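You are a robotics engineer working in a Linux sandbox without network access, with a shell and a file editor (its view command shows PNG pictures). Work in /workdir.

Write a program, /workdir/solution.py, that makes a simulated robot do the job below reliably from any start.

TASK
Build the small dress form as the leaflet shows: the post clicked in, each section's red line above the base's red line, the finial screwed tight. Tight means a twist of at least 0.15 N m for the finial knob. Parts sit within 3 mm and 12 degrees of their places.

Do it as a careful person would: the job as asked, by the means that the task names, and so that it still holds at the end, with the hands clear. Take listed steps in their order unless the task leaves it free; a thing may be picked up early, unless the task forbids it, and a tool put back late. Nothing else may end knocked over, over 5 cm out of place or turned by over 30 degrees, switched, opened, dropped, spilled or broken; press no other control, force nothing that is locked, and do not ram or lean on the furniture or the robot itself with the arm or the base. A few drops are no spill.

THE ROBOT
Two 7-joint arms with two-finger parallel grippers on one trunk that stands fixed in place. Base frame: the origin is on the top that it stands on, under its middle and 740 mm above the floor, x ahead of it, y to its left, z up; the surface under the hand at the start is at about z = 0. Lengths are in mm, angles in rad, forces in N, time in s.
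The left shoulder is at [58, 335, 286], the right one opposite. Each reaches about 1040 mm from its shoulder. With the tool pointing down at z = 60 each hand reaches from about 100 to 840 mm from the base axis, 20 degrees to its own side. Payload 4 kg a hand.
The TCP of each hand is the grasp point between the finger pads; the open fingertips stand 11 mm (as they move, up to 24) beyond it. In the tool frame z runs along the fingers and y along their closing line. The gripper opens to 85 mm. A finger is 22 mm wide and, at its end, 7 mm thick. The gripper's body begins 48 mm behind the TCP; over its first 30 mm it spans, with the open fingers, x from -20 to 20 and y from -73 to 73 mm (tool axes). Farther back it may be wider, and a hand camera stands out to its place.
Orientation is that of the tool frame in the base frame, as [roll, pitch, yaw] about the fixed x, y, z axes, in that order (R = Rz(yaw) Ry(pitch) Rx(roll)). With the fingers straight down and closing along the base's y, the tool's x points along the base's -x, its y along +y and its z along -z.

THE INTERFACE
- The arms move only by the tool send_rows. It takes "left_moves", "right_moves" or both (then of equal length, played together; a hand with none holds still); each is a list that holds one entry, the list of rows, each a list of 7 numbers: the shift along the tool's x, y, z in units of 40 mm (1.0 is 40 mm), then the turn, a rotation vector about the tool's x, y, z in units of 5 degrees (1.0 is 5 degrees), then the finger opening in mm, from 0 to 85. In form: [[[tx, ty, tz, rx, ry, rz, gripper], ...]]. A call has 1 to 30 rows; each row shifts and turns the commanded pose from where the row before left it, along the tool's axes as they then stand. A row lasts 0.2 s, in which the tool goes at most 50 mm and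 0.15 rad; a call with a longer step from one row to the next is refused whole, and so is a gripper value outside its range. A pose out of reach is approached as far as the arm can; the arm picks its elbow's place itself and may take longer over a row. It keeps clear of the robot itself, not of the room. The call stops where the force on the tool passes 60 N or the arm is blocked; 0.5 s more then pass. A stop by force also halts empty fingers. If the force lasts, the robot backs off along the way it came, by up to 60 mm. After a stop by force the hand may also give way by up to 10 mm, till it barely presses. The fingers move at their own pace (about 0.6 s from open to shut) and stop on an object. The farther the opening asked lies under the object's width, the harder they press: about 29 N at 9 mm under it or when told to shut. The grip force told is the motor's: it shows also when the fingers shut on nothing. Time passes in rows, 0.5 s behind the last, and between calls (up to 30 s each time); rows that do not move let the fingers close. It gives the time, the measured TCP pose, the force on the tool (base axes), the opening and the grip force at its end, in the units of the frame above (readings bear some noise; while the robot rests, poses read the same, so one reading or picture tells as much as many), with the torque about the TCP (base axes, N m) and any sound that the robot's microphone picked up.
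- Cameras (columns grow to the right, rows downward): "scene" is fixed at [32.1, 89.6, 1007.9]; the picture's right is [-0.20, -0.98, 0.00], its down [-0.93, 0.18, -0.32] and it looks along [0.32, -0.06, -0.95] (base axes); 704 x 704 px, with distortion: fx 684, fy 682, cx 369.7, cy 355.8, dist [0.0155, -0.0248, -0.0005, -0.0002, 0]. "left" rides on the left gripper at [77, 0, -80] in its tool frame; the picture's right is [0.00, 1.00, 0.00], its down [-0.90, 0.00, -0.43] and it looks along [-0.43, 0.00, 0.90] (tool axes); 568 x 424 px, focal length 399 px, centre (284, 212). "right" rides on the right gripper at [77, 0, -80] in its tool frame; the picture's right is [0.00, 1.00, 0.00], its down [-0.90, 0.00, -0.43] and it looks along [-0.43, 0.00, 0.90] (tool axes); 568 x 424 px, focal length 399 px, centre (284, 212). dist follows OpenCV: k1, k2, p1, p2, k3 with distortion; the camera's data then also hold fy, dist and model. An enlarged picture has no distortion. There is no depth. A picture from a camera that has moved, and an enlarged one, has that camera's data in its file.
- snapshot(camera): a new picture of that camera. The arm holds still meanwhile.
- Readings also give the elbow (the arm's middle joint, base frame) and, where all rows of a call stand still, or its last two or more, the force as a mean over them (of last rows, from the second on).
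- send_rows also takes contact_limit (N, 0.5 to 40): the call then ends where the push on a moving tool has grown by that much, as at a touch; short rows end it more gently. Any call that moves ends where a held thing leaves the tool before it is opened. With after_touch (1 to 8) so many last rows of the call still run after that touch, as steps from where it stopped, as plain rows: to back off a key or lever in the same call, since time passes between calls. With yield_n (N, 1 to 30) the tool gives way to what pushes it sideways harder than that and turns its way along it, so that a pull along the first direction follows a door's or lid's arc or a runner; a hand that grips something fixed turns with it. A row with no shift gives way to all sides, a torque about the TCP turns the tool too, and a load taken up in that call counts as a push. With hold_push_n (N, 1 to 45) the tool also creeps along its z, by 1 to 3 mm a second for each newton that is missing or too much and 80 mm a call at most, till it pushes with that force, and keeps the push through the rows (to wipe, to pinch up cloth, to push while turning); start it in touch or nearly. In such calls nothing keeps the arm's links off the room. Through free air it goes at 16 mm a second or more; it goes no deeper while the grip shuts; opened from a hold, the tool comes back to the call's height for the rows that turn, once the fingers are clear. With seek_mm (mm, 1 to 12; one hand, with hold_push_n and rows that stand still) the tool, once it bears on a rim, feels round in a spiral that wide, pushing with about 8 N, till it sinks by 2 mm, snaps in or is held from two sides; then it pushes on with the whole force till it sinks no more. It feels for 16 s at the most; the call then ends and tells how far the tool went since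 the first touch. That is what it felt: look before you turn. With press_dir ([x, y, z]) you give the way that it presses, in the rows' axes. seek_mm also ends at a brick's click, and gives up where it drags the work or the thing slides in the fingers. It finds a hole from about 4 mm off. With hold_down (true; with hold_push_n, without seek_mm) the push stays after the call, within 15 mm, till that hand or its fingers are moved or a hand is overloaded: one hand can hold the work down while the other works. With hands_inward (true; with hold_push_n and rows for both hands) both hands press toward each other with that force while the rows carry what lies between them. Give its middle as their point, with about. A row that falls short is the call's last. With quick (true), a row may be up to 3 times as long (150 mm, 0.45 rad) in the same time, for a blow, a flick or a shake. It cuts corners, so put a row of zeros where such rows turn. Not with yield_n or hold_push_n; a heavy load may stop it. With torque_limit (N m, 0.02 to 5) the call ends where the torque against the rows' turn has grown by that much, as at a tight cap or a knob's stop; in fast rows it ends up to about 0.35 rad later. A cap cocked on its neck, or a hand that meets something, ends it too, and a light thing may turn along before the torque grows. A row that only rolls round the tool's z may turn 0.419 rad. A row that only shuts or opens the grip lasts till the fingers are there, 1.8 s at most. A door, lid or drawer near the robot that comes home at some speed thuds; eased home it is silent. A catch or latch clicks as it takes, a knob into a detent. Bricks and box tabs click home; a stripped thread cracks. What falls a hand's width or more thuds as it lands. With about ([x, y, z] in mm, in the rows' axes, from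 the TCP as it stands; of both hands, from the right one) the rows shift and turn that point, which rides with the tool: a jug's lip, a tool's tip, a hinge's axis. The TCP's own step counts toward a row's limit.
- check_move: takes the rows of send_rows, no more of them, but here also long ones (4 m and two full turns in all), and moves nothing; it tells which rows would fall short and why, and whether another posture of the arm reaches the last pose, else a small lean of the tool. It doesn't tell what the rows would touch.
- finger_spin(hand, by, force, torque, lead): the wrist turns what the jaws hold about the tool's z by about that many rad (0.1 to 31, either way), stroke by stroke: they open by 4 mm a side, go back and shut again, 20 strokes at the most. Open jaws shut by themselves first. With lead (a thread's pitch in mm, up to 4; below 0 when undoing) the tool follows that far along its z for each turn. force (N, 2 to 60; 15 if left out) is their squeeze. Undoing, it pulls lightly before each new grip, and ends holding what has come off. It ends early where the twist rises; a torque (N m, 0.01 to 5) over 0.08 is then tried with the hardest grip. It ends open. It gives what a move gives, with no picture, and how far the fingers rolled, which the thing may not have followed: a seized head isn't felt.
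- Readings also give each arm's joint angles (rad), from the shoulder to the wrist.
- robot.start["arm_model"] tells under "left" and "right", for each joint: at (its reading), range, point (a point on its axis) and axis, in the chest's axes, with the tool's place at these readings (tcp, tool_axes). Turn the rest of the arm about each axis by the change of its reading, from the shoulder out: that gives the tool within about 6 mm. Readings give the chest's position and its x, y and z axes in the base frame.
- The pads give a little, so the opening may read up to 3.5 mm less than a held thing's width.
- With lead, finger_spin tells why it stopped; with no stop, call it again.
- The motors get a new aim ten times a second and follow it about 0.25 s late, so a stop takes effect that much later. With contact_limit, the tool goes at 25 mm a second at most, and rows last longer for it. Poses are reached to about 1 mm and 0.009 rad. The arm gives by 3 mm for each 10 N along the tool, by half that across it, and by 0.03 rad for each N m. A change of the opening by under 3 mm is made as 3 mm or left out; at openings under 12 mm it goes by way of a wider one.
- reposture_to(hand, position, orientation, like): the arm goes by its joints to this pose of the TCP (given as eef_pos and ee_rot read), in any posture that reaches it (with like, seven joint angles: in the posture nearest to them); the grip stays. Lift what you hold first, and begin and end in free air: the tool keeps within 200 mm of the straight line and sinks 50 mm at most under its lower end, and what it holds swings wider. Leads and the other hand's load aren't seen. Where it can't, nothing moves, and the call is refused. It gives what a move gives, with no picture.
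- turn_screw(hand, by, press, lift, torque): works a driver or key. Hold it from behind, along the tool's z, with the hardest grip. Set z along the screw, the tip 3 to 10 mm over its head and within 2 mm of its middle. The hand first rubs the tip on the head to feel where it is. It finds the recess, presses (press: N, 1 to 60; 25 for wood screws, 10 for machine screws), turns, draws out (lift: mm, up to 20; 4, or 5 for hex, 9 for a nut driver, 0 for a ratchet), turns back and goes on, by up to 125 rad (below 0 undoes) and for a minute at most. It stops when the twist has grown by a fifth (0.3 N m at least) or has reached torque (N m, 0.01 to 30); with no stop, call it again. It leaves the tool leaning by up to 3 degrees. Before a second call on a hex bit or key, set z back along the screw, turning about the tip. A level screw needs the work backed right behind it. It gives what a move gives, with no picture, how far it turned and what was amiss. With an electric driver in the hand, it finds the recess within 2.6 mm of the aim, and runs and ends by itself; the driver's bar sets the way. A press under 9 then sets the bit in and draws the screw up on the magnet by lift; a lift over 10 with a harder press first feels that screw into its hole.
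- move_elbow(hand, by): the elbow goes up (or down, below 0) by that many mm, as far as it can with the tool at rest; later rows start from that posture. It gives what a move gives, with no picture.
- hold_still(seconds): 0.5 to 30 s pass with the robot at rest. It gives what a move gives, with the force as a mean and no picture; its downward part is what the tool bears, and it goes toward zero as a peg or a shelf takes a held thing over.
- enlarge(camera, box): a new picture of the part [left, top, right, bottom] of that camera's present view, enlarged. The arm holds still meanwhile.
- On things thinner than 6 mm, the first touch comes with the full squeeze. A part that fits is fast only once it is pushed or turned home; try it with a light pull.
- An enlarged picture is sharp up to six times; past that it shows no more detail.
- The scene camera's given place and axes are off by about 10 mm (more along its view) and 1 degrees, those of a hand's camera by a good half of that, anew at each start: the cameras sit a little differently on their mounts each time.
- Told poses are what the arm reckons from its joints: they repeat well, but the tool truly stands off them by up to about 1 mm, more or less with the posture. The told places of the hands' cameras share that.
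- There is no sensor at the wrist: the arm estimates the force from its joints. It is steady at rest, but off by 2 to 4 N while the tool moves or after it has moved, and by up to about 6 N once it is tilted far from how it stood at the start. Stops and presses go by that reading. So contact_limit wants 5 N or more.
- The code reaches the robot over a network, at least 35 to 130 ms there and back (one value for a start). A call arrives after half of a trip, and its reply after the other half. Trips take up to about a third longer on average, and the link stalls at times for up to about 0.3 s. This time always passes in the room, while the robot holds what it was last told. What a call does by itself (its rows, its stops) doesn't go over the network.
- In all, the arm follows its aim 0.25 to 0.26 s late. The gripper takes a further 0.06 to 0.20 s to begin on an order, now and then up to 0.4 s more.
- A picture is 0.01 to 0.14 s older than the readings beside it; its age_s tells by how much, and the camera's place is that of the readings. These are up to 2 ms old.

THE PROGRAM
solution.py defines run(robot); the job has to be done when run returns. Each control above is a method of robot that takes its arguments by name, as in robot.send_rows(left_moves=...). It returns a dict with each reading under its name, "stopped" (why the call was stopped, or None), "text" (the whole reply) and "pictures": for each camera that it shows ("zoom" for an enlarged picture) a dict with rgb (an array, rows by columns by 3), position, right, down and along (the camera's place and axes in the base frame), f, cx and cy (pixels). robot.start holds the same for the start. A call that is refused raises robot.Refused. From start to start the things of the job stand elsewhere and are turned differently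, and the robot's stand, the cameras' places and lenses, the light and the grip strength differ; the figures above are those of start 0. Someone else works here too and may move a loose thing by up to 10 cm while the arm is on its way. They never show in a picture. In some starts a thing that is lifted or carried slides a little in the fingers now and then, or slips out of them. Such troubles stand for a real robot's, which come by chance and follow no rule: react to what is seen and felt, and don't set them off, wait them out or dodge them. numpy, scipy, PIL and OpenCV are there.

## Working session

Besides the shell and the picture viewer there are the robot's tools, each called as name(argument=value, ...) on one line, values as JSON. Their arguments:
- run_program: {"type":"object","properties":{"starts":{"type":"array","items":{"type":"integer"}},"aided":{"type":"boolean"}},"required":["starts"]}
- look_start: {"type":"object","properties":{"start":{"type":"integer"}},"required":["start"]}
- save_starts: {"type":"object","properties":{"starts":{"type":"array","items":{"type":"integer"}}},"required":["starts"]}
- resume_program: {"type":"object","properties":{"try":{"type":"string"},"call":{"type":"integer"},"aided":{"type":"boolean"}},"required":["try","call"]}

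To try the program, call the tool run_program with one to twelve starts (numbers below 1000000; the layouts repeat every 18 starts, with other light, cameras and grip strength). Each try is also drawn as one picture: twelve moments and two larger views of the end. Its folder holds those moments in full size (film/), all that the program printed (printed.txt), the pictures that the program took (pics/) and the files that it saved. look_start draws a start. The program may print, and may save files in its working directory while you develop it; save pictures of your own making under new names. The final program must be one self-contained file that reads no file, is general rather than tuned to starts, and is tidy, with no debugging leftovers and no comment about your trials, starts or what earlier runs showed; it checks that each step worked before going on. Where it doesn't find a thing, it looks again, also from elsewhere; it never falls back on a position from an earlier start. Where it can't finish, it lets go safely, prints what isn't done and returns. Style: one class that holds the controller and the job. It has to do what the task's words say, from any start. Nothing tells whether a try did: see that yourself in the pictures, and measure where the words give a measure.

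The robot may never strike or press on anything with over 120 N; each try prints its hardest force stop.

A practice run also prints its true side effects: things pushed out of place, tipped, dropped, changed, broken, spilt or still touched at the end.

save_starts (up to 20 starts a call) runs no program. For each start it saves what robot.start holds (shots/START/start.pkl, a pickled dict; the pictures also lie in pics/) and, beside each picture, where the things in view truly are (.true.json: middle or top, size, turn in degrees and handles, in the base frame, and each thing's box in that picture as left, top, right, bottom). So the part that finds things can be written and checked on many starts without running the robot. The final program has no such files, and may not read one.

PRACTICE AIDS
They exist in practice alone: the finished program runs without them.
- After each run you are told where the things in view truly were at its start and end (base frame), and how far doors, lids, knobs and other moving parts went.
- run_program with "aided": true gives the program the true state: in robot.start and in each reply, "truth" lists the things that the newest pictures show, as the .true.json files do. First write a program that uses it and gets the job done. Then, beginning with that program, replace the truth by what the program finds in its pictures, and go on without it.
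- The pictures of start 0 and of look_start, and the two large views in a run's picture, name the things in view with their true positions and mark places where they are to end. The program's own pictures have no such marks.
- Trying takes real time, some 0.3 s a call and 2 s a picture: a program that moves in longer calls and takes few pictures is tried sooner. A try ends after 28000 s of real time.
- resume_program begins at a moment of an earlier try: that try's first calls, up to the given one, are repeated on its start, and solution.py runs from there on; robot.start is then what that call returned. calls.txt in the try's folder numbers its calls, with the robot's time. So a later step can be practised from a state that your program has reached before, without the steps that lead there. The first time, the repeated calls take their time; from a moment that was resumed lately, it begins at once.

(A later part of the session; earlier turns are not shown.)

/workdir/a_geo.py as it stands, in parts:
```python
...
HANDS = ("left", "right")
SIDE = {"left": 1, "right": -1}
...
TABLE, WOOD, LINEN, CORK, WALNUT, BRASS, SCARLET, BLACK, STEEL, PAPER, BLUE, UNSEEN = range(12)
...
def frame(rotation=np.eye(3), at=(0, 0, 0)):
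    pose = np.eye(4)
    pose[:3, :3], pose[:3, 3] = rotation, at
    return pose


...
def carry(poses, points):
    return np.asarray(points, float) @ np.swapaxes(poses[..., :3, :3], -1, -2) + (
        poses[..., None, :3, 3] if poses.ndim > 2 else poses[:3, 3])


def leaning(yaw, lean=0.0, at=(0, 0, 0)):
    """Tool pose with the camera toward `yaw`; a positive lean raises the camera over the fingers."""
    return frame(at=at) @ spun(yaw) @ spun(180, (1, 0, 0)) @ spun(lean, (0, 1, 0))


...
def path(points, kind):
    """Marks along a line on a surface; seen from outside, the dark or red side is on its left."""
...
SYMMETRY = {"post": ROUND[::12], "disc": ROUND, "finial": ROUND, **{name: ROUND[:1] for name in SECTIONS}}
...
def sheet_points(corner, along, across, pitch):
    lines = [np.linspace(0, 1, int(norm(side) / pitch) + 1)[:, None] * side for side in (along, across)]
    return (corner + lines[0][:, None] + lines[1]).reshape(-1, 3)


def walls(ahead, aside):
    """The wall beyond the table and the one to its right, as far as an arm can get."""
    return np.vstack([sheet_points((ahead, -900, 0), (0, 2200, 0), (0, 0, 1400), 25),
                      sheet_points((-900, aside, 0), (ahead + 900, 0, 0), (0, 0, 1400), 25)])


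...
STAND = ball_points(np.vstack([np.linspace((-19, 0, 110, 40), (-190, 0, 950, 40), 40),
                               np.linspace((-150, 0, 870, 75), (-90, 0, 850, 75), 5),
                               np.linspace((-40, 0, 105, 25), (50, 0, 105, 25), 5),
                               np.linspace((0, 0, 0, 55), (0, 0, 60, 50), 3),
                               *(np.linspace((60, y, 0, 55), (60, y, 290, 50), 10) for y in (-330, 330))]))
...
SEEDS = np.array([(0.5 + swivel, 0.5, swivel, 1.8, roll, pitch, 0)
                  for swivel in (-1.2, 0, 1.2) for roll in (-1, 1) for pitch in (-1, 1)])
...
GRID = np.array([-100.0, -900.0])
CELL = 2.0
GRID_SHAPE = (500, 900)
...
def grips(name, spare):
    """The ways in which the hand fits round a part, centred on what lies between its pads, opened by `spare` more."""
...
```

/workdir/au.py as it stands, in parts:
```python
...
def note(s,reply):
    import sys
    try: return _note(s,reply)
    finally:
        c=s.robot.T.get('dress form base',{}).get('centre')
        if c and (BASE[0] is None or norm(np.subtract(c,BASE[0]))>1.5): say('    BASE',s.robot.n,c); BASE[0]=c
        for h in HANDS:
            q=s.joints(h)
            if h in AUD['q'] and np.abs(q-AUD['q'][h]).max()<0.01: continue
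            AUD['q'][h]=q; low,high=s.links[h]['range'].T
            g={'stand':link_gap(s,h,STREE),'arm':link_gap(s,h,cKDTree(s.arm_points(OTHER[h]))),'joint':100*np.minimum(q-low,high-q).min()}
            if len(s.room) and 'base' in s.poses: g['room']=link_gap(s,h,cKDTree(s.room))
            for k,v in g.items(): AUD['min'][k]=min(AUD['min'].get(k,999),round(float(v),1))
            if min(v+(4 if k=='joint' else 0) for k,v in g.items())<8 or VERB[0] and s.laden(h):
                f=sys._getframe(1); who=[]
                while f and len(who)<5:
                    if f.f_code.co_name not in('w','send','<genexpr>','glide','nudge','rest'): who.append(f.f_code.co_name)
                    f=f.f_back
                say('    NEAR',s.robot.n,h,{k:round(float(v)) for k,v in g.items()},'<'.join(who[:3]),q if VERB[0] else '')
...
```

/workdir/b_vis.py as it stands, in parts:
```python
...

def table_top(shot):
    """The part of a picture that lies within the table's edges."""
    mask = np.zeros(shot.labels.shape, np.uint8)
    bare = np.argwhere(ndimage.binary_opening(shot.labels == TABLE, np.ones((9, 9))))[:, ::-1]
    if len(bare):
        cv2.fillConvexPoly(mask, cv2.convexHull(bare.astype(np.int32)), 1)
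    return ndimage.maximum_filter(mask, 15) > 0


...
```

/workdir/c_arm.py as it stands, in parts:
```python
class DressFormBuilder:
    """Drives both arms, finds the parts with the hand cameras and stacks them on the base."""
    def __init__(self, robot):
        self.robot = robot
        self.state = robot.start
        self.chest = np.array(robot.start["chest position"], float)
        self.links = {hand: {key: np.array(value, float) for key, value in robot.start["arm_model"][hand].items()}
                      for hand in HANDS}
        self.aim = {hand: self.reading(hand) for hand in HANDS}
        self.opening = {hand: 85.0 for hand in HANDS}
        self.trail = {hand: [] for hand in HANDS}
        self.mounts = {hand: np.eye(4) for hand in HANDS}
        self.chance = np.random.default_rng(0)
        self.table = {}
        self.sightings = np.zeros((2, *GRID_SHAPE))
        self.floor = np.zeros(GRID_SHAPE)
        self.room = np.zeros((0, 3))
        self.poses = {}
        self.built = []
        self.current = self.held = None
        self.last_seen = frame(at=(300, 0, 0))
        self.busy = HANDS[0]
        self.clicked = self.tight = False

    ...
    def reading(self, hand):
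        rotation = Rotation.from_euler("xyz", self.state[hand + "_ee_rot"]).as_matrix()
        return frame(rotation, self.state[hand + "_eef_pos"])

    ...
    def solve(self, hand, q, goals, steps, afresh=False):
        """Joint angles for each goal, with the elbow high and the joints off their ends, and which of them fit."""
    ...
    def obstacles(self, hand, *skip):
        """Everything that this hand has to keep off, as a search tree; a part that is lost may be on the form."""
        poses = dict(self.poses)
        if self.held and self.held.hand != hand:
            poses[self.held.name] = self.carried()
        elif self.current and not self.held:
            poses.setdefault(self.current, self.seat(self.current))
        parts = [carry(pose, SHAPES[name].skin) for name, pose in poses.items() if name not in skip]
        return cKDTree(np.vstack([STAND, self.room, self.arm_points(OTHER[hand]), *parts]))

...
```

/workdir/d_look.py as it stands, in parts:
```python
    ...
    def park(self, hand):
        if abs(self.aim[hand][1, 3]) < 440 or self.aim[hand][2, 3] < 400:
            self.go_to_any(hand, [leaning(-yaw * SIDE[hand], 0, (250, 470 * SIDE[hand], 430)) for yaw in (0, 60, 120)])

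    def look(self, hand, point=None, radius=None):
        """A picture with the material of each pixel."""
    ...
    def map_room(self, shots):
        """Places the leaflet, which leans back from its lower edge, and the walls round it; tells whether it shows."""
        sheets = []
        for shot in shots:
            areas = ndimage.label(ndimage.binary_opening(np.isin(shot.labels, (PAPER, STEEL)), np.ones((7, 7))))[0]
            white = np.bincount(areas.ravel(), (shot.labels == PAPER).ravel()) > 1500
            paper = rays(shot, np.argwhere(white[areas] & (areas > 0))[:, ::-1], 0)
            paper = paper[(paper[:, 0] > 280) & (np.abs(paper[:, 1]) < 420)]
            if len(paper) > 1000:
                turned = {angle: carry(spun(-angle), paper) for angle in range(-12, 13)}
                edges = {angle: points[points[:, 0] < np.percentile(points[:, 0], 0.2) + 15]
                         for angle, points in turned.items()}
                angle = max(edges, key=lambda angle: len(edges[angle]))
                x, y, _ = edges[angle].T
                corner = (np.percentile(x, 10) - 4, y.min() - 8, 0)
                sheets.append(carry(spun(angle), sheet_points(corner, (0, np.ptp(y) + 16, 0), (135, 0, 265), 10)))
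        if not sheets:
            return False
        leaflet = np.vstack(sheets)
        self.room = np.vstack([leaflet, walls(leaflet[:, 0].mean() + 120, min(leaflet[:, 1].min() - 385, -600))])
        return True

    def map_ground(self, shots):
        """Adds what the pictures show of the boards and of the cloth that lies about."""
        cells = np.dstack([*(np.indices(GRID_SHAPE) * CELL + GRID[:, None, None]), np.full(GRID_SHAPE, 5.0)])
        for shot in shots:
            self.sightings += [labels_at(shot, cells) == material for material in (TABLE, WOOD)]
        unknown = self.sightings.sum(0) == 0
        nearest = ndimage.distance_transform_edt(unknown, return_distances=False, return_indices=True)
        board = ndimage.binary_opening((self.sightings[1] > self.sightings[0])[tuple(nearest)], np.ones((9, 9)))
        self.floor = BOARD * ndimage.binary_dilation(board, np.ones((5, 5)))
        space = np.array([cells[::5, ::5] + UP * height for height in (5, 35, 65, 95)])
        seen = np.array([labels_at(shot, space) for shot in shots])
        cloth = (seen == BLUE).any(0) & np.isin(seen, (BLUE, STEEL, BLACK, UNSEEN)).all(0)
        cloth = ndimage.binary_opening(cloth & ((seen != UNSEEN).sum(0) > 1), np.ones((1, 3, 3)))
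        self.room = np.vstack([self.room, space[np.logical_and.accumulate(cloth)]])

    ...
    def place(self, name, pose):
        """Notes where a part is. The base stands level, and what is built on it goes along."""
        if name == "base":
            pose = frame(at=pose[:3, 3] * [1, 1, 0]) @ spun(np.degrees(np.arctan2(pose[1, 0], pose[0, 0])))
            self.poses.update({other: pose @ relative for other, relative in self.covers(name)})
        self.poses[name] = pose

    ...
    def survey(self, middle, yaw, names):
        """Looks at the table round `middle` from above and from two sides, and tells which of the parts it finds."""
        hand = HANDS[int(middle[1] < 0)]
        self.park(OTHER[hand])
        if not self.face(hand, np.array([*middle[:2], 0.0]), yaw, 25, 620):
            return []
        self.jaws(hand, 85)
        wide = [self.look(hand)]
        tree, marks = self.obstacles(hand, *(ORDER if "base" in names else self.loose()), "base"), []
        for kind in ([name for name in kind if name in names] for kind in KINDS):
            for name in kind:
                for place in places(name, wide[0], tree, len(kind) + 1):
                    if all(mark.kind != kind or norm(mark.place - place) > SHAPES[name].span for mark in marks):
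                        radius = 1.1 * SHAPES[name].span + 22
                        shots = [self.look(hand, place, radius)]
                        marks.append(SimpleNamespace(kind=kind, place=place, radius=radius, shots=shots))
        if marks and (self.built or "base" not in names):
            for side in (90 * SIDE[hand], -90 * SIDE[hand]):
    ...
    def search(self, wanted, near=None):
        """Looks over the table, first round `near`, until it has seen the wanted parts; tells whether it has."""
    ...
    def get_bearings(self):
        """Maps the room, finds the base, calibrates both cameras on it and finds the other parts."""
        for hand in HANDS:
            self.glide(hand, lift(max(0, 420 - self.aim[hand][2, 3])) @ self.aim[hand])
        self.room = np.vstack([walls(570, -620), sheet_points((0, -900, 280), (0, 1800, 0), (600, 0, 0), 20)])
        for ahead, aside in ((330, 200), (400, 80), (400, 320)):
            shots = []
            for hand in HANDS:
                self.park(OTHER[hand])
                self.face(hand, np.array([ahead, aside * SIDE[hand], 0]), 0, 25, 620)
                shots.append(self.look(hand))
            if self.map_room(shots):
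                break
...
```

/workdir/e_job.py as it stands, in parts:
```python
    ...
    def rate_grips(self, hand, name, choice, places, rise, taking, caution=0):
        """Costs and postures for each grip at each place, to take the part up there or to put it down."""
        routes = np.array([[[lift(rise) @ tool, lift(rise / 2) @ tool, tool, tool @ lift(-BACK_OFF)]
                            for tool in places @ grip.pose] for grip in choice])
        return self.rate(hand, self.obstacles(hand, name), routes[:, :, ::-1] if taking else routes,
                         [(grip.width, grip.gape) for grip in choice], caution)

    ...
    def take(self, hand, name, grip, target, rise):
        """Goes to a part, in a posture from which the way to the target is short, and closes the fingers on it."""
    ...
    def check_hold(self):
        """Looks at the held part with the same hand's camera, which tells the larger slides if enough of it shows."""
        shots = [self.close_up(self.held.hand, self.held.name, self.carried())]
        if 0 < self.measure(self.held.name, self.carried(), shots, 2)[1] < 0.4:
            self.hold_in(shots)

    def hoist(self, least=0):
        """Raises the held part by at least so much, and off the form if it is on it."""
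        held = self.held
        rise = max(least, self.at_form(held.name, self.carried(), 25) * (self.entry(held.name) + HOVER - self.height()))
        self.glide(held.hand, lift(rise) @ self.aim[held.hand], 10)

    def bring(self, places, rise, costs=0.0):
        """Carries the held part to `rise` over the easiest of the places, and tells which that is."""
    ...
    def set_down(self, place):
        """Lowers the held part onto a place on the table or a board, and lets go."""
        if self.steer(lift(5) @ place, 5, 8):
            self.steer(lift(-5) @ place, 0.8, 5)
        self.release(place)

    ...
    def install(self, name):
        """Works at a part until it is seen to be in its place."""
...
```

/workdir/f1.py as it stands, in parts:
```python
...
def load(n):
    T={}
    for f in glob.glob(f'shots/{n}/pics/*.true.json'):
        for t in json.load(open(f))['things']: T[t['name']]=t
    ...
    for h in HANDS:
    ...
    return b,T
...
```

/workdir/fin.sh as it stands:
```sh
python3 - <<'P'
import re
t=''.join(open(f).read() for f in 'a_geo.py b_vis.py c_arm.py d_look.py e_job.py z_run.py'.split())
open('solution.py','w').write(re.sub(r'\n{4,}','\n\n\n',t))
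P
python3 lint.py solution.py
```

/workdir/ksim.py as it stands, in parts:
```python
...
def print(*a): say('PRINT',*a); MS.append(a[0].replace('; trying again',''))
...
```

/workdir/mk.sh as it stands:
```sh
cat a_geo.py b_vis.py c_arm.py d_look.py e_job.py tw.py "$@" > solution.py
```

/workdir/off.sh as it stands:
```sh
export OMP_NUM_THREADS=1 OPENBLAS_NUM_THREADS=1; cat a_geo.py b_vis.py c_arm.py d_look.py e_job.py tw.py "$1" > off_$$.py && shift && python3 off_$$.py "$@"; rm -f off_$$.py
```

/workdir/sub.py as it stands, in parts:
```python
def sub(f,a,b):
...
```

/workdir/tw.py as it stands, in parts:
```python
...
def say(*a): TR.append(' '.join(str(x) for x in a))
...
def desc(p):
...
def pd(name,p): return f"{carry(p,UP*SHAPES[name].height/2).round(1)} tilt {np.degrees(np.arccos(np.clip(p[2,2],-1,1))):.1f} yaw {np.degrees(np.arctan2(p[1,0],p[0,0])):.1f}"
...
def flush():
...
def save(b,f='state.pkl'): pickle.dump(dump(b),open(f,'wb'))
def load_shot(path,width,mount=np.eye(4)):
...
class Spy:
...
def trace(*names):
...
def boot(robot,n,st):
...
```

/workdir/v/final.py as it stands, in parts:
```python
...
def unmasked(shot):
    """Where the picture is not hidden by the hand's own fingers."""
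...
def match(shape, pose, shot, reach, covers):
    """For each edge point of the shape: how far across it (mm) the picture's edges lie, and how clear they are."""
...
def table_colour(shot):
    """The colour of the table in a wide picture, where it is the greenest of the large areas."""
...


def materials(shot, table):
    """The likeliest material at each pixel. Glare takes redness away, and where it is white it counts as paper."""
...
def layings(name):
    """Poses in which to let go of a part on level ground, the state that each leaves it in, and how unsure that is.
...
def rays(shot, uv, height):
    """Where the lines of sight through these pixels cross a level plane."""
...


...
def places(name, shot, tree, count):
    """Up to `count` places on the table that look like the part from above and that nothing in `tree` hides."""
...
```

View /workdir/v/x.png

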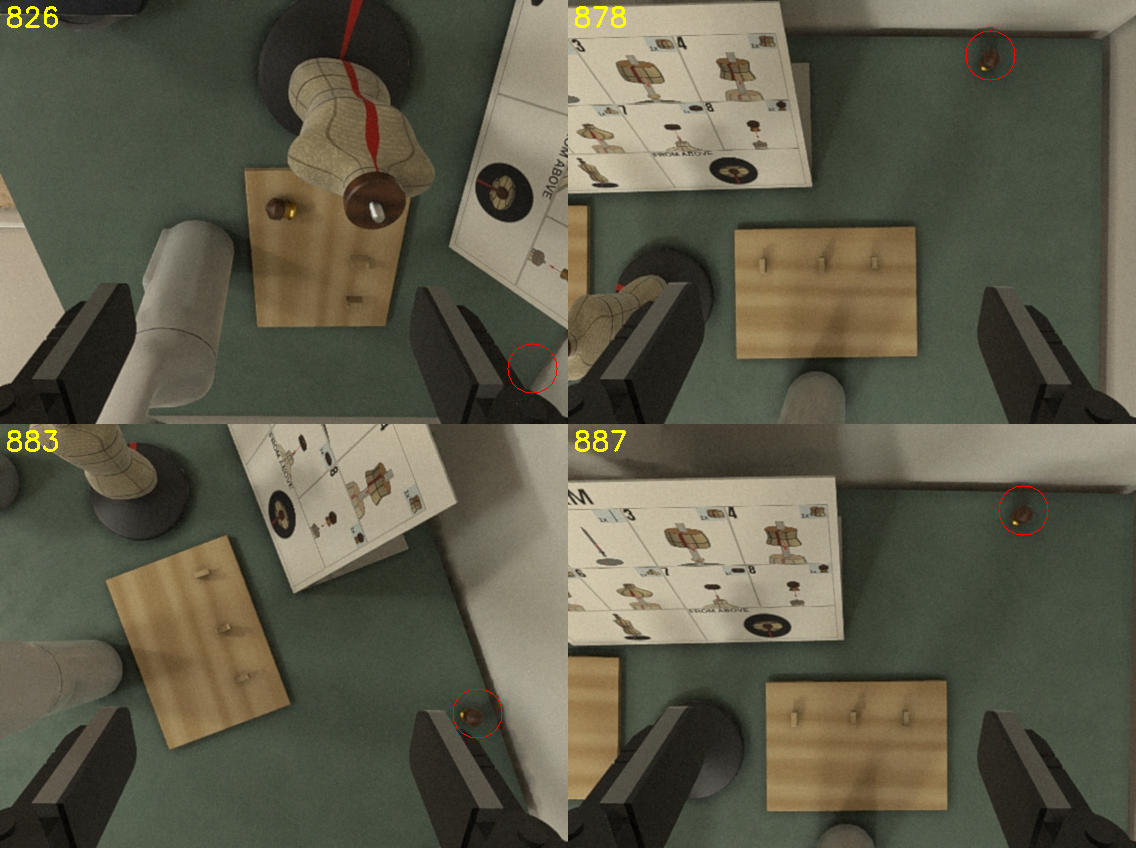

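```bash
cd /workdir && python3 - <<'E'
import glob,re
rows=[]
for f in sorted(glob.glob('runs/*/trace.txt')):
    L=open(f).read().split('\n')
    for i,l in enumerate(L):
        m=re.match(r'PRINT (finial|disc): it slipped',l)
        if m:
            name=m.group(1); found=None; carry=[x for x in L[max(0,i-6):i] if 'carry len' in x]
            for x in L[i+1:i+80]:
                if x.startswith('PRINT') or x.startswith('  plan') or x.startswith('  no plan'): break
                r=re.match(r'    rec '+name+r' \d (\S+) (\[.*?\]) tilt (\S+)',x)
                if r and float(r.group(1))>.42: found=(r.group(2),r.group(3))
            print(f.split('/')[1],name,found,carry[-1].strip() if carry else '')
E
grep -h -B3 "carry len" runs/05[59]*/trace.txt | grep "carry len" | awk '{print $3,$5,$NF}' | sort -n | awk '{a[NR]=$0} END{print NR; for(i=1;i<=10;i++) print a[int(NR*i/10)]}'; du -sh runs; df -h . | tail -1
```

```text
028_start2 finial ('[179.7 -99.1  23.7]', '94.7') 
028_start2 finial ('[149.8  -2.1  25.2]', '91.8') 
028_start2 finial ('[ 260.7 -181.3   25.3]', '92.5') 
033_start11 finial ('[ 152.6 -232.5    9.1]', '36.7') 
036_start19 finial ('[ 102.8 -482.6   13.9]', '75.9') 
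036_start30 finial ('[ 204.7 -196.4   26.3]', '0.2') 
037_start41 finial ('[  21.3 -528.    14. ]', '142.6') 
037_start42 disc ('[451.  -63.6  12.7]', '28.1') 
037_start42 disc None 
037_start42 finial None 
037_start44 finial ('[  63.9 -165.1   11.5]', '78.7') 
037_start44 finial ('[  81.9 -177.5   15.2]', '143.2') 
037_start46 finial ('[ 534.2 -379.2   10.9]', '78.9') 
037_start46 finial None 
037_start57 finial None 
041_start42 finial ('[ 350.  -153.8   23.8]', '93.0') carry len 160 chord 124 z [97. 98.] max 102 joints 4.8
041_start45 finial ('[ 440.5 -252.8   23.4]', '78.6') carry len 549 chord 436 z [ 99. 302.] max 328 joints 9.1
041_start46 finial ('[ 553.2 -495.9   13.5]', '142.5') 
041_start46 finial ('[ 215.9 -227.    10.8]', '140.0') carry len 69 chord 23 z [88. 90.] max 100 joints 6.2
041_start46 finial ('[ 528.9 -317.8   11.9]', '78.1') carry len 402 chord 282 z [ 97. 302.] max 319 joints 4.9
041_start57 disc ('[ 213.4 -304.5   13.6]', '2.9') carry len 371 chord 294 z [ 94. 300.] max 330 joints 5.5
042_start51 finial ('[ 266.5 -331.1   24.1]', '142.5') carry len 105 chord 103 z [95. 99.] max 99 joints 3.7
042_start51 finial ('[ 195.3 -310.8   24.8]', '179.4') carry len 94 chord 88 z [93. 99.] max 99 joints 3.6
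043_start51 finial ('[ 180.9 -146.7   16. ]', '0.8') carry len 656 chord 321 z [ 95. 302.] max 307 joints 10.8
043_start51 finial ('[196.6 -41.2  13.5]', '79.4') 
044_start64 finial ('[ 359.7 -347.7   25.2]', '142.8') carry len 362 chord 297 z [88. 94.] max 102 joints 9.9
049_start71 disc ('[ 257.6 -291.4   13.1]', '0.8') carry len 402 chord 337 z [ 94. 300.] max 318 joints 5.9
049_start71 finial ('[ 237.4 -130.4   15.1]', '142.3') carry len 102 chord 98 z [93. 99.] max 106 joints 4.6
049_start71 finial ('[148.  -75.1  15.2]', '142.6') carry len 142 chord 18 z [96. 95.] max 115 joints 8.2
049_start71 finial ('[430.4 163.   13.3]', '79.8') carry len 880 chord 253 z [ 96. 302.] max 326 joints 9.3
055_start67 disc ('[ 183.9 -253.1   13.7]', '0.3') carry len 433 chord 368 z [ 97. 302.] max 322 joints 10.1
055_start82 finial ('[ 91.5 124.1  12.5]', '92.6') carry len 461 chord 442 z [90. 89.] max 100 joints 6.9
059_start129 finial ('[ 120.9 -333.3   22.7]', '165.8') carry len 230 chord 210 z [97. 96.] max 97 joints 5.4
059_start130 disc ('[ 220.1 -178.7   14.3]', '3.0') 
059_start130 finial ('[ 450.6 -385.4   14.1]', '92.0') carry len 86 chord 21 z [88. 90.] max 94 joints 7.4
059_start133 finial ('[170.3 -45.4  18.5]', '1.1') carry len 35 chord 24 z [85. 90.] max 93 joints 4.4
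060_start129 finial ('[ 204.2 -236.6   26.8]', '1.5') carry len 167 chord 30 z [99. 99.] max 116 joints 8.3
061_start129 finial None carry len 902 chord 306 z [97. 94.] max 188 joints 14.8
209
37 37 1.0
92 83 3.9
260 248 7.7
361 292 8.1
398 225 11.4
438 299 11.7
474 438 7.8
510 376 15.5
603 319 11.7
1410 317 16.2
17G	runs
/dev/vda        252G   19G   63G  24% /
```

```bash
cd /workdir && cat > f62.py <<'E'
import glob,os,sys
for d in sorted(glob.glob('/workdir/runs/059_*')+glob.glob('/workdir/runs/055_*')):
    st=pickle.load(open(d+'/state.pkl','rb')); r=st['room']; far=r[(r[:,2]>500)&(r[:,1]>0),0].max(); side=r[(r[:,2]>500)&(r[:,0]<100),1][0]
    s=ndimage.binary_opening(st['sightings'][0]>0,np.ones((7,7)))
    xs=np.arange(GRID_SHAPE[0])*CELL+GRID[0]; ys=np.arange(GRID_SHAPE[1])*CELL+GRID[1]
    fx=[int(xs[s[:,int((y-GRID[1])/CELL)]].max(initial=0)) for y in range(-700,701,100)]
    fy=[int(ys[s[int((x-GRID[0])/CELL)]].min(initial=0)) for x in range(0,601,100)]
    print(d[-12:],'wall',round(far),fx,'side',round(side),fy)
E
sh off.sh f62.py
```

```text
/055_start57 wall 570 [564, 630, 630, 632, 392, 624, 384, 624, 626, 628, 628, 628, 628, 0, 0] side -735 [-762, -762, -762, -760, -760, -760, -666]
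/055_start59 wall 606 [626, 620, 618, 618, 616, 420, 420, 420, 418, 628, 630, 630, 628, 628, 0] side -655 [-714, -712, -722, -722, -722, -720, -704]
/055_start61 wall 650 [0, 634, 634, 670, 632, 576, 464, 464, 464, 674, 638, 620, 618, 616, 0] side -626 [-662, -666, -666, -666, -666, -666, -666]
/055_start62 wall 602 [0, 622, 624, 624, 626, 626, 628, 418, 416, 414, 624, 628, 628, 630, 542] side -600 [-510, -610, -618, -618, -618, -618, -618]
/055_start67 wall 590 [0, 622, 624, 624, 626, 624, 406, 404, 622, 626, 626, 626, 624, 622, 0] side -692 [-664, -670, -670, -670, -670, -668, -668]
/055_start81 wall 702 [722, 682, 636, 636, 682, 724, 514, 514, 726, 726, 724, 724, 696, 650, 0] side -661 [-506, -700, -702, -702, -702, -704, -704]
/055_start82 wall 698 [638, 640, 728, 724, 724, 722, 510, 510, 724, 728, 728, 728, 728, 0, 0] side -682 [-590, -686, -760, -760, -760, -760, -762]
/055_start87 wall 649 [526, 636, 672, 652, 636, 454, 458, 464, 468, 624, 666, 672, 670, 624, 0] side -675 [-714, -712, -716, -714, -714, -716, -680]
059_start126 wall 698 [0, 644, 644, 722, 660, 520, 516, 510, 724, 724, 706, 724, 626, 626, 0] side -629 [-312, -664, -666, -666, -666, -666, -666]
059_start127 wall 629 [538, 672, 672, 642, 670, 670, 444, 446, 676, 676, 674, 674, 620, 620, 0] side -715 [-530, -716, -712, -714, -712, -712, -680]
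059_start129 wall 569 [622, 630, 632, 628, 392, 622, 384, 380, 628, 626, 624, 624, 620, 0, 0] side -722 [-766, -772, -772, -770, -770, -768, -720]
059_start130 wall 655 [678, 678, 678, 680, 680, 472, 472, 472, 674, 674, 676, 678, 674, 674, 0] side -663 [-712, -712, -712, -714, -720, -720, -720]
059_start131 wall 607 [570, 626, 628, 630, 630, 420, 422, 422, 420, 628, 630, 630, 628, 628, 0] side -636 [-708, -710, -708, -708, -710, -708, -670]
059_start132 wall 697 [0, 682, 634, 638, 720, 720, 724, 514, 508, 726, 716, 722, 722, 722, 658] side -600 [-514, -468, -616, -618, -616, -616, -618]
059_start133 wall 650 [0, 624, 624, 672, 624, 592, 464, 464, 464, 672, 652, 674, 630, 630, 0] side -606 [-660, -666, -664, -666, -666, -666, -666]
059_start134 wall 600 [0, 630, 628, 628, 628, 628, 626, 414, 414, 624, 626, 628, 628, 628, 496] side -600 [-496, -616, -620, -622, -620, -620, -618]
059_start139 wall 591 [0, 628, 630, 628, 626, 624, 406, 404, 626, 628, 628, 628, 626, 628, 0] side -677 [-516, -668, -668, -668, -668, -670, -670]
059_start140 wall 696 [604, 720, 688, 664, 510, 510, 510, 728, 730, 730, 728, 728, 726, 0, 0] side -744 [-672, -816, -818, -818, -818, -818, -820]
059_start150 wall 698 [0, 724, 724, 704, 724, 724, 724, 516, 510, 726, 726, 716, 712, 722, 646] side -600 [-482, -620, -620, -620, -620, -618, -618]
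059_start152 wall 604 [0, 628, 628, 626, 630, 628, 628, 418, 416, 624, 626, 626, 624, 626, 596] side -600 [-506, -614, -618, -620, -618, -620, -618]
```

```bash
cd /workdir && cat > f63.py <<'E'
import glob,os,sys,json
k,m=int(sys.argv[1]),int(sys.argv[2])
ds=[d for p in ('036','037','041','044','049','055','059') for d in sorted(glob.glob(f'/workdir/runs/{p}_*'))]
for d in ds[k::m]:
    if not os.path.exists(d+'/state.pkl'): continue
    try: st=pickle.load(open(d+'/state.pkl','rb'))
    except Exception as e: print(d,e); continue
    fs=sorted(glob.glob(d+'/pics/*_right.json')+glob.glob(d+'/pics/*_left.json'),key=lambda f:int(os.path.basename(f).split('_')[0]))
    out=[]; table={}
    for f in fs:
        n,h=os.path.basename(f)[:-5].split('_')
        if int(n)==0: continue
        s=load_shot(f[:-5],85,st['mounts'][h] if h in table else np.eye(4))
        if h not in table: table[h]=table_colour(s)
        s.labels=np.where(unmasked(s),materials(s,table[h]),UNSEEN)
        bare=np.argwhere(ndimage.binary_opening(s.labels==TABLE,np.ones((9,9))))[:,::-1]
        if len(bare)<2000: continue
        p=rays(s,bare,0)[:,:2]*(1,-1)
        out.append((s.camera[2,2]<-.95,*np.percentile(p,99.8,0),int(n)))
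    o=np.array(out); t=o[o[:,0]>0]; q=o[o[:,0]==0]
    print(d[-12:],int(d.split('start')[1])%18,len(t),len(q),'first',t[:2,1:3].max(0).round(),'top',t[:,1:3].max(0).round(),'side',q[:,1:3].max(0).round(),q[q[:,1:3].argmax(0),3],flush=True)
E
nproc; for k in 0 1 2 3; do sh off.sh f63.py $k 4 > o63_$k.txt 2>&1 & done; wait; cat o63_*.txt | sort -k2,2n -k1,1
```

```text
2
/036_start18 0 6 6 first [660. 641.] top [660. 666.] side [732. 667.] [411. 101.]
/041_start54 0 5 4 first [658. 641.] top [658. 673.] side [726. 667.] [ 79. 102.]
/049_start72 0 5 4 first [659. 640.] top [659. 670.] side [728. 671.] [ 80. 103.]
059_start126 0 5 4 first [659. 640.] top [659. 670.] side [726. 668.] [ 72. 103.]
/036_start19 1 6 6 first [657. 640.] top [657. 684.] side [678. 723.] [ 80. 102.]
/044_start55 1 7 8 first [656. 641.] top [656. 688.] side [680. 721.] [211. 101.]
/049_start73 1 6 6 first [659. 644.] top [680. 692.] side [678. 721.] [469. 102.]
059_start127 1 6 6 first [657. 638.] top [657. 688.] side [678. 719.] [218. 102.]
/037_start38 2 5 4 first [657. 642.] top [657. 664.] side [723. 718.] [72. 93.]
/044_start56 2 5 4 first [659. 639.] top [659. 687.] side [725. 719.] [104. 104.]
/049_start74 2 10 14 first [657. 639.] top [730. 690.] side [729. 718.] [501. 100.]
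/036_start21 3 18 30 first [649. 645.] top [649. 686.] side [632. 769.] [815. 390.]
/037_start39 3 8 10 first [630. 644.] top [630. 772.] side [628. 771.] [208. 102.]
/037_start57 3 67 8 first [635. 641.] top [635. 772.] side [629. 770.] [177. 587.]
/041_start57 3 9 12 first [635. 639.] top [635. 773.] side [628. 770.] [559. 817.]
/049_start75 3 8 10 first [629. 642.] top [634. 771.] side [631. 770.] [ 73. 721.]
/055_start57 3 6 6 first [635. 643.] top [635. 672.] side [627. 768.] [ 73. 108.]
059_start129 3 15 24 first [640. 647.] top [640. 773.] side [626. 771.] [ 85. 711.]
/037_start40 4 7 8 first [659. 642.] top [681. 719.] side [681. 717.] [534. 538.]
/044_start58 4 9 10 first [660. 645.] top [680. 722.] side [680. 723.] [854. 858.]
/049_start76 4 7 6 first [657. 640.] top [680. 722.] side [680. 720.] [646. 646.]
059_start130 4 19 32 first [658. 642.] top [680. 722.] side [681. 722.] [1105. 1052.]
/036_start23 5 8 10 first [635. 640.] top [635. 676.] side [628. 720.] [208. 103.]
/037_start41 5 18 18 first [638. 641.] top [638. 723.] side [626. 722.] [ 72. 622.]
/041_start41 5 7 8 first [638. 642.] top [638. 678.] side [626. 718.] [ 81. 104.]
/044_start59 5 7 6 first [650. 641.] top [650. 670.] side [625. 716.] [ 75. 106.]
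/049_start77 5 7 8 first [636. 642.] top [636. 680.] side [628. 717.] [235. 240.]
/055_start59 5 7 8 first [650. 638.] top [650. 724.] side [627. 719.] [ 74. 105.]
059_start131 5 6 6 first [633. 639.] top [633. 676.] side [620. 715.] [107. 646.]
/037_start42 6 66 102 first [657. 618.] top [731. 620.] side [730. 620.] [529.  93.]
/041_start42 6 22 26 first [656. 618.] top [729. 620.] side [732. 621.] [329. 829.]
/044_start60 6 8 8 first [660. 631.] top [721. 631.] side [724. 623.] [ 95. 102.]
/049_start78 6 6 6 first [660. 632.] top [674. 632.] side [725. 622.] [591. 103.]
059_start132 6 6 6 first [658. 621.] top [726. 621.] side [726. 619.] [ 71. 102.]
059_start150 6 7 8 first [656. 618.] top [723. 622.] side [728. 617.] [220. 644.]
/036_start25 7 5 4 first [658. 644.] top [658. 668.] side [675. 664.] [68. 97.]
/037_start43 7 9 12 first [657. 640.] top [657. 670.] side [678. 671.] [352.  96.]
/037_start61 7 5 4 first [657. 643.] top [657. 669.] side [676. 667.] [64. 96.]
/049_start79 7 6 6 first [660. 642.] top [660. 672.] side [675. 667.] [ 70. 562.]
/055_start61 7 5 4 first [657. 639.] top [657. 669.] side [675. 670.] [ 71. 102.]
059_start133 7 6 6 first [658. 642.] top [658. 669.] side [675. 668.] [ 71. 102.]
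/036_start26 8 6 6 first [631. 632.] top [631. 632.] side [626. 621.] [65. 95.]
/037_start44 8 9 12 first [632. 610.] top [632. 621.] side [631. 619.] [139. 145.]
/044_start62 8 16 15 first [640. 631.] top [640. 631.] side [630. 620.] [156. 243.]
/049_start80 8 6 6 first [643. 627.] top [643. 627.] side [628. 616.] [69. 99.]
/055_start62 8 6 6 first [640. 630.] top [640. 630.] side [625. 615.] [ 69. 100.]
059_start134 8 6 6 first [628. 625.] top [631. 625.] side [627. 619.] [ 71. 102.]
059_start152 8 7 8 first [639. 623.] top [639. 623.] side [629. 621.] [184. 100.]
/037_start45 9 69 108 first [656. 641.] top [733. 722.] side [731. 718.] [908.  96.]
/041_start45 9 8 10 first [658. 640.] top [731. 688.] side [728. 719.] [736. 105.]
/044_start63 9 5 4 first [654. 641.] top [654. 664.] side [729. 719.] [ 72. 103.]
/055_start81 9 7 8 first [658. 645.] top [701. 678.] side [730. 714.] [ 71. 104.]
/037_start46 10 72 18 first [660. 641.] top [734. 774.] side [729. 765.] [238. 227.]
/041_start46 10 18 30 first [659. 641.] top [732. 775.] side [729. 772.] [634. 789.]
/044_start64 10 8 10 first [658. 641.] top [728. 766.] side [731. 770.] [522. 102.]
/055_start82 10 9 10 first [657. 638.] top [732. 688.] side [727. 768.] [104. 104.]
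/037_start47 11 5 4 first [659. 638.] top [659. 674.] side [675. 720.] [73. 95.]
/044_start65 11 5 4 first [659. 640.] top [659. 673.] side [673. 716.] [ 79. 101.]
/036_start30 12 10 14 first [659. 644.] top [659. 721.] side [679. 723.] [ 71. 100.]
/041_start48 12 7 8 first [658. 640.] top [658. 680.] side [678. 719.] [ 71. 103.]
/044_start66 12 7 8 first [659. 640.] top [680. 665.] side [678. 719.] [ 74. 104.]
/036_start31 13 5 4 first [634. 642.] top [634. 673.] side [628. 670.] [67. 96.]
/041_start49 13 5 4 first [640. 642.] top [640. 671.] side [625. 669.] [ 79. 103.]
/044_start67 13 6 6 first [632. 640.] top [632. 672.] side [627. 669.] [409. 101.]
/055_start67 13 6 6 first [632. 640.] top [632. 673.] side [626. 671.] [ 70. 101.]
059_start139 13 5 4 first [623. 638.] top [630. 672.] side [628. 668.] [ 80. 104.]
/036_start32 14 8 10 first [658. 638.] top [706. 820.] side [727. 816.] [158. 638.]
/041_start50 14 6 6 first [658. 644.] top [658. 819.] side [729. 819.] [ 76. 110.]
/044_start68 14 6 6 first [656. 641.] top [656. 820.] side [724. 820.] [ 73. 609.]
059_start140 14 11 16 first [660. 642.] top [732. 821.] side [731. 818.] [755. 106.]
/036_start33 15 5 4 first [655. 639.] top [655. 682.] side [673. 722.] [76. 97.]
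/041_start51 15 89 116 first [658. 642.] top [684. 724.] side [683. 722.] [1083. 1383.]
/049_start69 15 5 4 first [658. 638.] top [658. 668.] side [670. 718.] [ 80. 104.]
/055_start87 15 6 6 first [659. 640.] top [659. 686.] side [674. 720.] [ 81. 105.]
/036_start34 16 5 4 first [659. 644.] top [659. 666.] side [725. 767.] [101. 107.]
/041_start52 16 6 6 first [659. 641.] top [659. 680.] side [722. 767.] [ 99. 106.]
/049_start70 16 5 4 first [657. 640.] top [657. 689.] side [724. 769.] [ 95. 102.]
/036_start35 17 6 6 first [659. 641.] top [682. 675.] side [678. 721.] [331.  97.]
/041_start53 17 5 4 first [657. 639.] top [657. 679.] side [680. 719.] [ 82. 104.]
/049_start71 17 13 20 first [658. 640.] top [658. 722.] side [676. 717.] [1023.  563.]
```

```bash
cd /workdir && cat > ed11.py <<'E'
from sub import sub
sub('b_vis.py','''def table_top(shot):
    """The part of a picture that lies within the table's edges."""
    mask = np.zeros(shot.labels.shape, np.uint8)
    bare = np.argwhere(ndimage.binary_opening(shot.labels == TABLE, np.ones((9, 9))))[:, ::-1]
    if len(bare):
''','''def bare_table(shot):
    return np.argwhere(ndimage.binary_opening(shot.labels == TABLE, np.ones((9, 9))))[:, ::-1]


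def table_extent(shots):
    """How far ahead and to the right the pictures show the table to go, less a margin."""
    points = [rays(shot, bare_table(shot), 0)[:, :2] * (1, -1) for shot in shots]
    return np.max([(0, 0), *(np.percentile(some, 99.8, 0) - 15 for some in points if len(some) > 2000)], 0)


def table_top(shot):
    """The part of a picture that lies within the table's edges."""
    mask, bare = np.zeros(shot.labels.shape, np.uint8), bare_table(shot)
    if len(bare):
''')
sub('a_geo.py','sheet_points((-900, aside, 0)','sheet_points((-900, -aside, 0)')
sub('c_arm.py','''        self.room = np.zeros((0, 3))
''','''        self.room = np.zeros((0, 3))
        self.extent = np.array([570.0, 600.0])
''')
sub('c_arm.py','np.vstack([STAND, self.room, self.arm_points','np.vstack([STAND, walls(*self.extent), self.room, self.arm_points')
sub('d_look.py','''        leaflet = np.vstack(sheets)
        self.room = np.vstack([leaflet, walls(leaflet[:, 0].mean() + 120, min(leaflet[:, 1].min() - 385, -600))])
''','''        self.room = np.vstack(sheets)
        self.extent = np.maximum(table_extent(shots), (self.room[:, 0].mean() + 120, 600))
''')
sub('d_look.py','''        wide = [self.look(hand)]
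''','''        wide = [self.look(hand)]
        self.extent = np.maximum(self.extent, table_extent(wide))
''')
sub('d_look.py','''        """Adds what the pictures show of the boards and of the cloth that lies about."""
''','''        """Adds what the pictures show of the table's extent, of the boards and of the cloth that lies about."""
        self.extent = np.maximum(self.extent, table_extent(shots))
''')
sub('d_look.py','np.vstack([walls(570, -620), sheet_points((0, -900, 280), (0, 1800, 0), (600, 0, 0), 20)])','sheet_points((0, -900, 280), (0, 1800, 0), (600, 0, 0), 20)')
E
python3 ed11.py && sh fin.sh; grep -n "self.room" *_*.py | grep -v "_old\|_v1\|d_job"
sed -i "s/g\['room'\]=link_gap(s,h,cKDTree(s.room))/g['room']=link_gap(s,h,cKDTree(np.vstack([s.room,walls(*s.extent)])))/" au.py; grep -c extent au.py
```

```text
unused method __init__
unused run
1734 lines; widths Counter({110: 138, 100: 107, 120: 10})
c_arm.py:20:        self.room = np.zeros((0, 3))
c_arm.py:86:        return cKDTree(np.vstack([STAND, walls(*self.extent), self.room, self.arm_points(OTHER[hand]), *parts]))
c_arm.py:167:                self.room = np.vstack([self.room, reply[hand + "_elbow"]])
d_look.py:47:        self.room = np.vstack(sheets)
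d_look.py:48:        self.extent = np.maximum(table_extent(shots), (self.room[:, 0].mean() + 120, 600))
d_look.py:65:        self.room = np.vstack([self.room, space[np.logical_and.accumulate(cloth)]])
d_look.py:164:        self.room = sheet_points((0, -900, 280), (0, 1800, 0), (600, 0, 0), 20)
d_look.py:190:            self.room = np.vstack([self.room, cradle[cradle[:, 2] > 22], cradle[cradle[:, 2] > 22] - 10 * UP])
1
```

```bash
cd /workdir && cat > p4.py <<'E'
def unwall(b):
    far=b.room[(b.room[:,2]>500)&(b.room[:,1]>0),0].max(); side=b.room[(b.room[:,2]>500)&(b.room[:,0]<100),1][0]
    b.room=b.room[(np.abs(b.room[:,0]-far)>1e-6)&(np.abs(b.room[:,1]-side)>1e-6)]; say('room',len(b.room),b.room.max(0))
def run(robot):
    import traceback
    r,b=boot(robot,129,'059_start129/state.pkl'); unwall(b)
    b.aim={h:b.reading(h) for h in HANDS}; b.opening={h:(85.0 if b.state[h+'_width']>40 else 0.0) for h in HANDS}
    t0=time.process_time(); N='finial'
    try:
        b.last_seen=b.poses.pop(N); b.busy='right'; b.search([N],b.last_seen[:3,3]); say('extent',b.extent)
        foot=[g for g in grips(N,18) if g.cost==6]
        c=b.rate_grips('right',N,foot,b.poses[N]@SYMMETRY[N],60,True)[0].min((1,2)); say('foot',[(desc(g.pose),round(g.width,1),round(float(x),1)) for g,x in zip(foot,c)])
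        g=foot[int(np.argmin(c))]
        lying=layings(N)[0]; places=frame(at=(590,-560,0))@lying
        (cost,),_=b.rate_grips('right',N,[g],places,60,False); place=places[np.argmin(cost.min(1))]; say('stage',desc(g.pose),cost.min(),pd(N,place))
        b.take('right',N,g,place,60); b.hoist(60); b.check_hold(); place=b.bring(place@SYMMETRY[N],60); b.check_hold(); b.set_down(place)
        b.last_seen=frame(at=(350,-380,100)); del b.poses[N]; b.extent=np.array([570.,600])
        b.install(N); say('DONE',b.built,b.extent)
        for h in HANDS: b.park(h)
    except Exception: say(traceback.format_exc())
    finally: say('END calls',r.n,'t',r.t,'cpu',round(time.process_time()-t0),b.built,AUD['min']); save(b); flush()
E
sh mk.sh e8.py au.py p4.py
```

```text
(no output)
```

resume_program(try="059_start129", call=707, aided=true)

```text
start 129: the program ran to its end; ended at 1801 s after 69 calls; force stops 0; side effects: none; picture: runs/062_start129/film.png
truly, at the start (base frame, mm): dress form base middle [221.0, -95.0, 14.0], turned 166.0 degrees; hip section middle [214.0, 281.0, 32.0], turned -2.0 degrees; waist section middle [316.0, 118.0, 32.0], turned -99.0 degrees; bust section middle [201.0, 90.0, 30.0], turned -25.0 degrees; shoulder section middle [351.0, 247.0, 33.0], turned 17.0 degrees; neck disc middle [212.0, -306.0, 14.0], turned 145.0 degrees; form post middle [275.0, -344.0, 27.0], turned 1.0 degrees; finial knob middle [171.0, -444.0, 22.0], turned 145.0 degrees; dress form leaflet middle [484.0, -108.0, 133.0], turned -88.0 degrees; torso parts board middle [252.0, 160.0, 5.0], turned -90.0 degrees; post parts board middle [230.0, -345.0, 14.0], turned -89.0 degrees; blue sample shorts middle [249.0, 443.0, 31.0],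 its own corners (two of the hem, then the upper outer ends) [[208.0, 403.0, 1.0], [335.0, 431.0, 2.0], [300.0, 480.0, 2.0], [164.0, 490.0, 1.0]], the middle of its top edge [253.0, 551.0, 4.0], 23% lying open
truly, at the end (base frame, mm): dress form base middle [221.0, -95.0, 14.0], turned 166.0 degrees; hip section middle [220.0, -96.0, 77.0], turned 168.0 degrees; waist section middle [221.0, -96.0, 122.0], turned 168.0 degrees; bust section middle [222.0, -93.0, 165.0], turned 168.0 degrees; shoulder section middle [221.0, -94.0, 210.0], turned 169.0 degrees; neck disc middle [221.0, -94.0, 239.0], turned -131.0 degrees; form post middle [221.0, -95.0, 132.0], turned -12.0 degrees; finial knob middle [588.0, -564.0, 16.0], turned 36.0 degrees; blue sample shorts middle [249.0, 443.0, 31.0], its own corners (two of the hem, then the upper outer ends) [[208.0, 403.0, 1.0], [335.0, 431.0, 2.0], [300.0, 480.0, 2.0], [164.0, 490.0, 1.0]], the middle of its top edge [253.0, 551.0, 4.0], 23% lying open
```

```bash
cd /workdir; cat runs/062_start129/trace.txt | cut -c1-190 | head -90
```

```text
room 3272 [528.73 560.   265.  ]
[0 t0] search ['finial'] [ 128. -333.   33.]
[0 t0] survey [ 260. -333.] 0 ['finial']
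    BASE 1 [221.0, -95.0, 14.0]
    rec finial 3 0.72 [  98.1 -602.1   16.6] tilt 142.2 yaw 49.5
   -> survey ['finial']
   -> search True
extent [615.42 757.27]
foot [('y0 L-155 [  7.  -0. -13.]', np.float64(21.8), 0.3), ('y0 L-135 [ 12.  -0. -10.]', np.float64(21.8), 0.4), ('y0 L-110 [16. -0. -4.]', np.float64(21.8), 0.4), ('y0 L110 [-16.  -0.  -4.
stage y0 L110 [-16.  -0.  -4.] 0.5684419992436486 [ 590.  -561.    15.8] tilt 142.0 yaw 24.5
[11 t1616] take right finial . . 60
    fit 0 approach finial 2 0.89 [ 1.78  0.9  -0.63  0.04  0.74  0.  ] [  96.  -602.2   15.8] tilt 142.8 yaw -164.6
    fit 1 approach finial 4 0.87 [-0.12 -0.11 -0.04  0.19  0.31 -0.  ] [  95.8 -602.2   15.7] tilt 142.9 yaw -164.6
    jaws 0 20.5 26.6
    fit 2 check_hold finial 1 0.90 [ 0.55 -0.2   0.31 -0.28 -2.73 -0.  ] [  95.3 -601.9   75.2] tilt 140.6 yaw -165.9
[27 t1641] bring . 60
    carry len 594 chord 476 z [100.  97.] max 134 joints 10.4
   -> bring .
    fit 3 check_hold finial 1 0.85 [ 0.52 -0.21  0.35 -0.13 -2.49 -0.  ] [ 590.3 -560.6   74.9] tilt 140.5 yaw 23.1
[47 t1670] set_down .
    steer True [ 590.   -550.53   34.19] [0. 0. 0.] [-1.0, -1.4, 0.4]
     ! 49 1676.4 send_rows ['stopped in row 11 (right hand): contact']
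     ! 51 1679.8 send_rows ['stopped in row 9 (right hand): contact']
    steer False [ 590.   -550.53   24.19] [0.  0.  5.8] [-1.0, -2.1, -0.1]
    release [ 590.   -550.53   29.98] [-1.0, -2.1, -0.1]
[53 t1683] install finial
[53 t1683] recover finial
    NEAR 55 right {'stand': 427, 'arm': 683, 'joint': 29, 'room': -55} withdraw<recover<install 
    way right 12 None None 4.9
    way right 48 None None 4.4
    way right 48 None None 4.7
    way right 48 None None 3.4
PRINT finial: there is no view of it; trying again
[55 t1686] recover finial
    NEAR 57 right {'stand': 405, 'arm': 665, 'joint': 26, 'room': -56} withdraw<recover<install 
    way right 12 None None 1.6
    way right 48 None None 7.2
    way right 48 None None 3.3
    way right 48 None None 2.6
PRINT finial: there is no view of it; trying again
[57 t1706] recover finial
    NEAR 59 right {'stand': 381, 'arm': 644, 'joint': 28, 'room': -53} withdraw<recover<install 
    way right 12 None None 1.4
    way right 48 None None 4.2
    way right 48 None None 4.3
    way right 48 None None 4.3
PRINT finial: there is no view of it; trying again
[59 t1724] recover finial
    NEAR 61 right {'stand': 361, 'arm': 626, 'joint': 35, 'room': -51} withdraw<recover<install 
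    way right 12 None None 1.3
    way right 48 None None 3.4
    way right 48 None None 2.6
    way right 48 None None 3.2
PRINT finial: there is no view of it; trying again
[61 t1741] recover finial
    NEAR 63 right {'stand': 337, 'arm': 601, 'joint': 50, 'room': -53} withdraw<recover<install 
    way right 12 None None 1.4
    way right 48 None None 3.8
    way right 48 None None 4.1
    way right 48 None None 3.6
PRINT finial: there is no view of it; trying again
[63 t1756] recover finial
    NEAR 65 right {'stand': 325, 'arm': 590, 'joint': 30, 'room': -56} withdraw<recover<install 
    way right 12 None None 1.4
    way right 48 None None 3.8
    way right 48 None None 3.7
    way right 48 None None 3.9
PRINT finial: there is no view of it; trying again
[65 t1772] recover finial
    NEAR 67 right {'stand': 329, 'arm': 597, 'joint': 10, 'room': -55} withdraw<recover<install 
    way right 12 None None 1.1
    way right 48 None None 3.4
    way right 48 None None 2.7
    way right 48 None None 2.9
PRINT finial: there is no view of it; trying again
[67 t1788] recover finial
    NEAR 69 right {'stand': 320, 'arm': 595, 'joint': -1, 'room': -52} withdraw<recover<install 
    way right 12 None None 1.3
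    way right 48 None None 3.5
    way right 48 None None 3.4
    way right 48 None None 2.7
Traceback (most recent call last):
  File "solution.py", line 1939, in run
    b.install(N); say('DONE',b.built,b.extent)
    ~~~~~~~~~^^^
  File "solution.py", line 1868, in ins
    save(s,f'state_{name}.pkl'); _ins(s,name); say('TRUE',name,tru(s,name),'want',pd(name,s.seat(name)))
                                 ~~~~^^^^^^^^
  File "solution.py", line 1805, in w
    say(f'[{s.robot.n} t{s.robot.t:.0f}]',_n,*map(show,a)); r=_f(s,*a,**k)
```

```bash
cd /workdir && sed -i "s/b.last_seen=frame(at=(350,-380,100)); del b.poses\[N\]; b.extent/b.park('right'); b.last_seen=frame(at=(350,-380,100)); del b.poses[N]; b.extent/" p4.py && sh mk.sh e8.py au.py p4.py
cat > f64.py <<'E'
class R:
    Refused=Exception
    start=pickle.load(open('/workdir/shots/3/start.pkl','rb'))
b=DressFormBuilder(Spy(R)); vars(b).update(pickle.load(open('/workdir/runs/062_start129/state.pkl','rb'))); b.extent=np.array([615.,757]); b.held=None
for h in HANDS:
    g=leaning(0,0,(250,470*SIDE[h],430)); q,f=b.solve(h,SEEDS,np.repeat(g[None],len(SEEDS),0),25,True)
    b.state={**b.state,h+'_joint angles':q[f][0].tolist()}; b.aim[h]=g
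for name in ('finial','disc'):
  b.current=name; b.poses.pop('finial',None)
  L,S=layings(name)[:2]; L=L[np.unique(S,return_index=True)[1]]
  for at in ((590,-500),(570,-500),(300,-730)):
    out=[]
    for l in L[::2]:
        b.poses[name]=frame(at=(*at,0))@l; ok=0
        for spare in (18,9):
            ch=grips(name,spare); ok=ok or np.isfinite(b.rate_grips('right',name,ch,b.poses[name]@SYMMETRY[name],60,True)[0]).any()
        out.append(f"{np.degrees(np.arccos(l[2,2])):.0f}{'+' if ok else '-'}")
    print(name,at,' '.join(out),flush=True)
E
timeout 500 sh off.sh f64.py
```

```text
finial (590, -500) 0+ 82- 82+ 82- 82- 82+ 82- 142+ 142+ 142+ 142+ 142+ 142+ 180+ 180+ 180+ nan+ 180+ 180+
finial (570, -500) 0+ 82+ 82+ 82+ 82+ 82+ 82+ 142+ 142+ 142+ 142+ 142+ 142+ 180+ 180+ 180+ nan+ 180+ 180+
finial (300, -730) 0+ 82+ 82- 82+ 82+ 82- 82+ 142+ 142+ 142+ 142+ 142+ 142+ 180+ 180+ 180+ nan+ 180+ 180+
disc (590, -500) 0+
disc (570, -500) 0+
disc (300, -730) 0+/workdir/off_15078.py:1847: RuntimeWarning: invalid value encountered in arccos
  out.append(f"{np.degrees(np.arccos(l[2,2])):.0f}{'+' if ok else '-'}")
```

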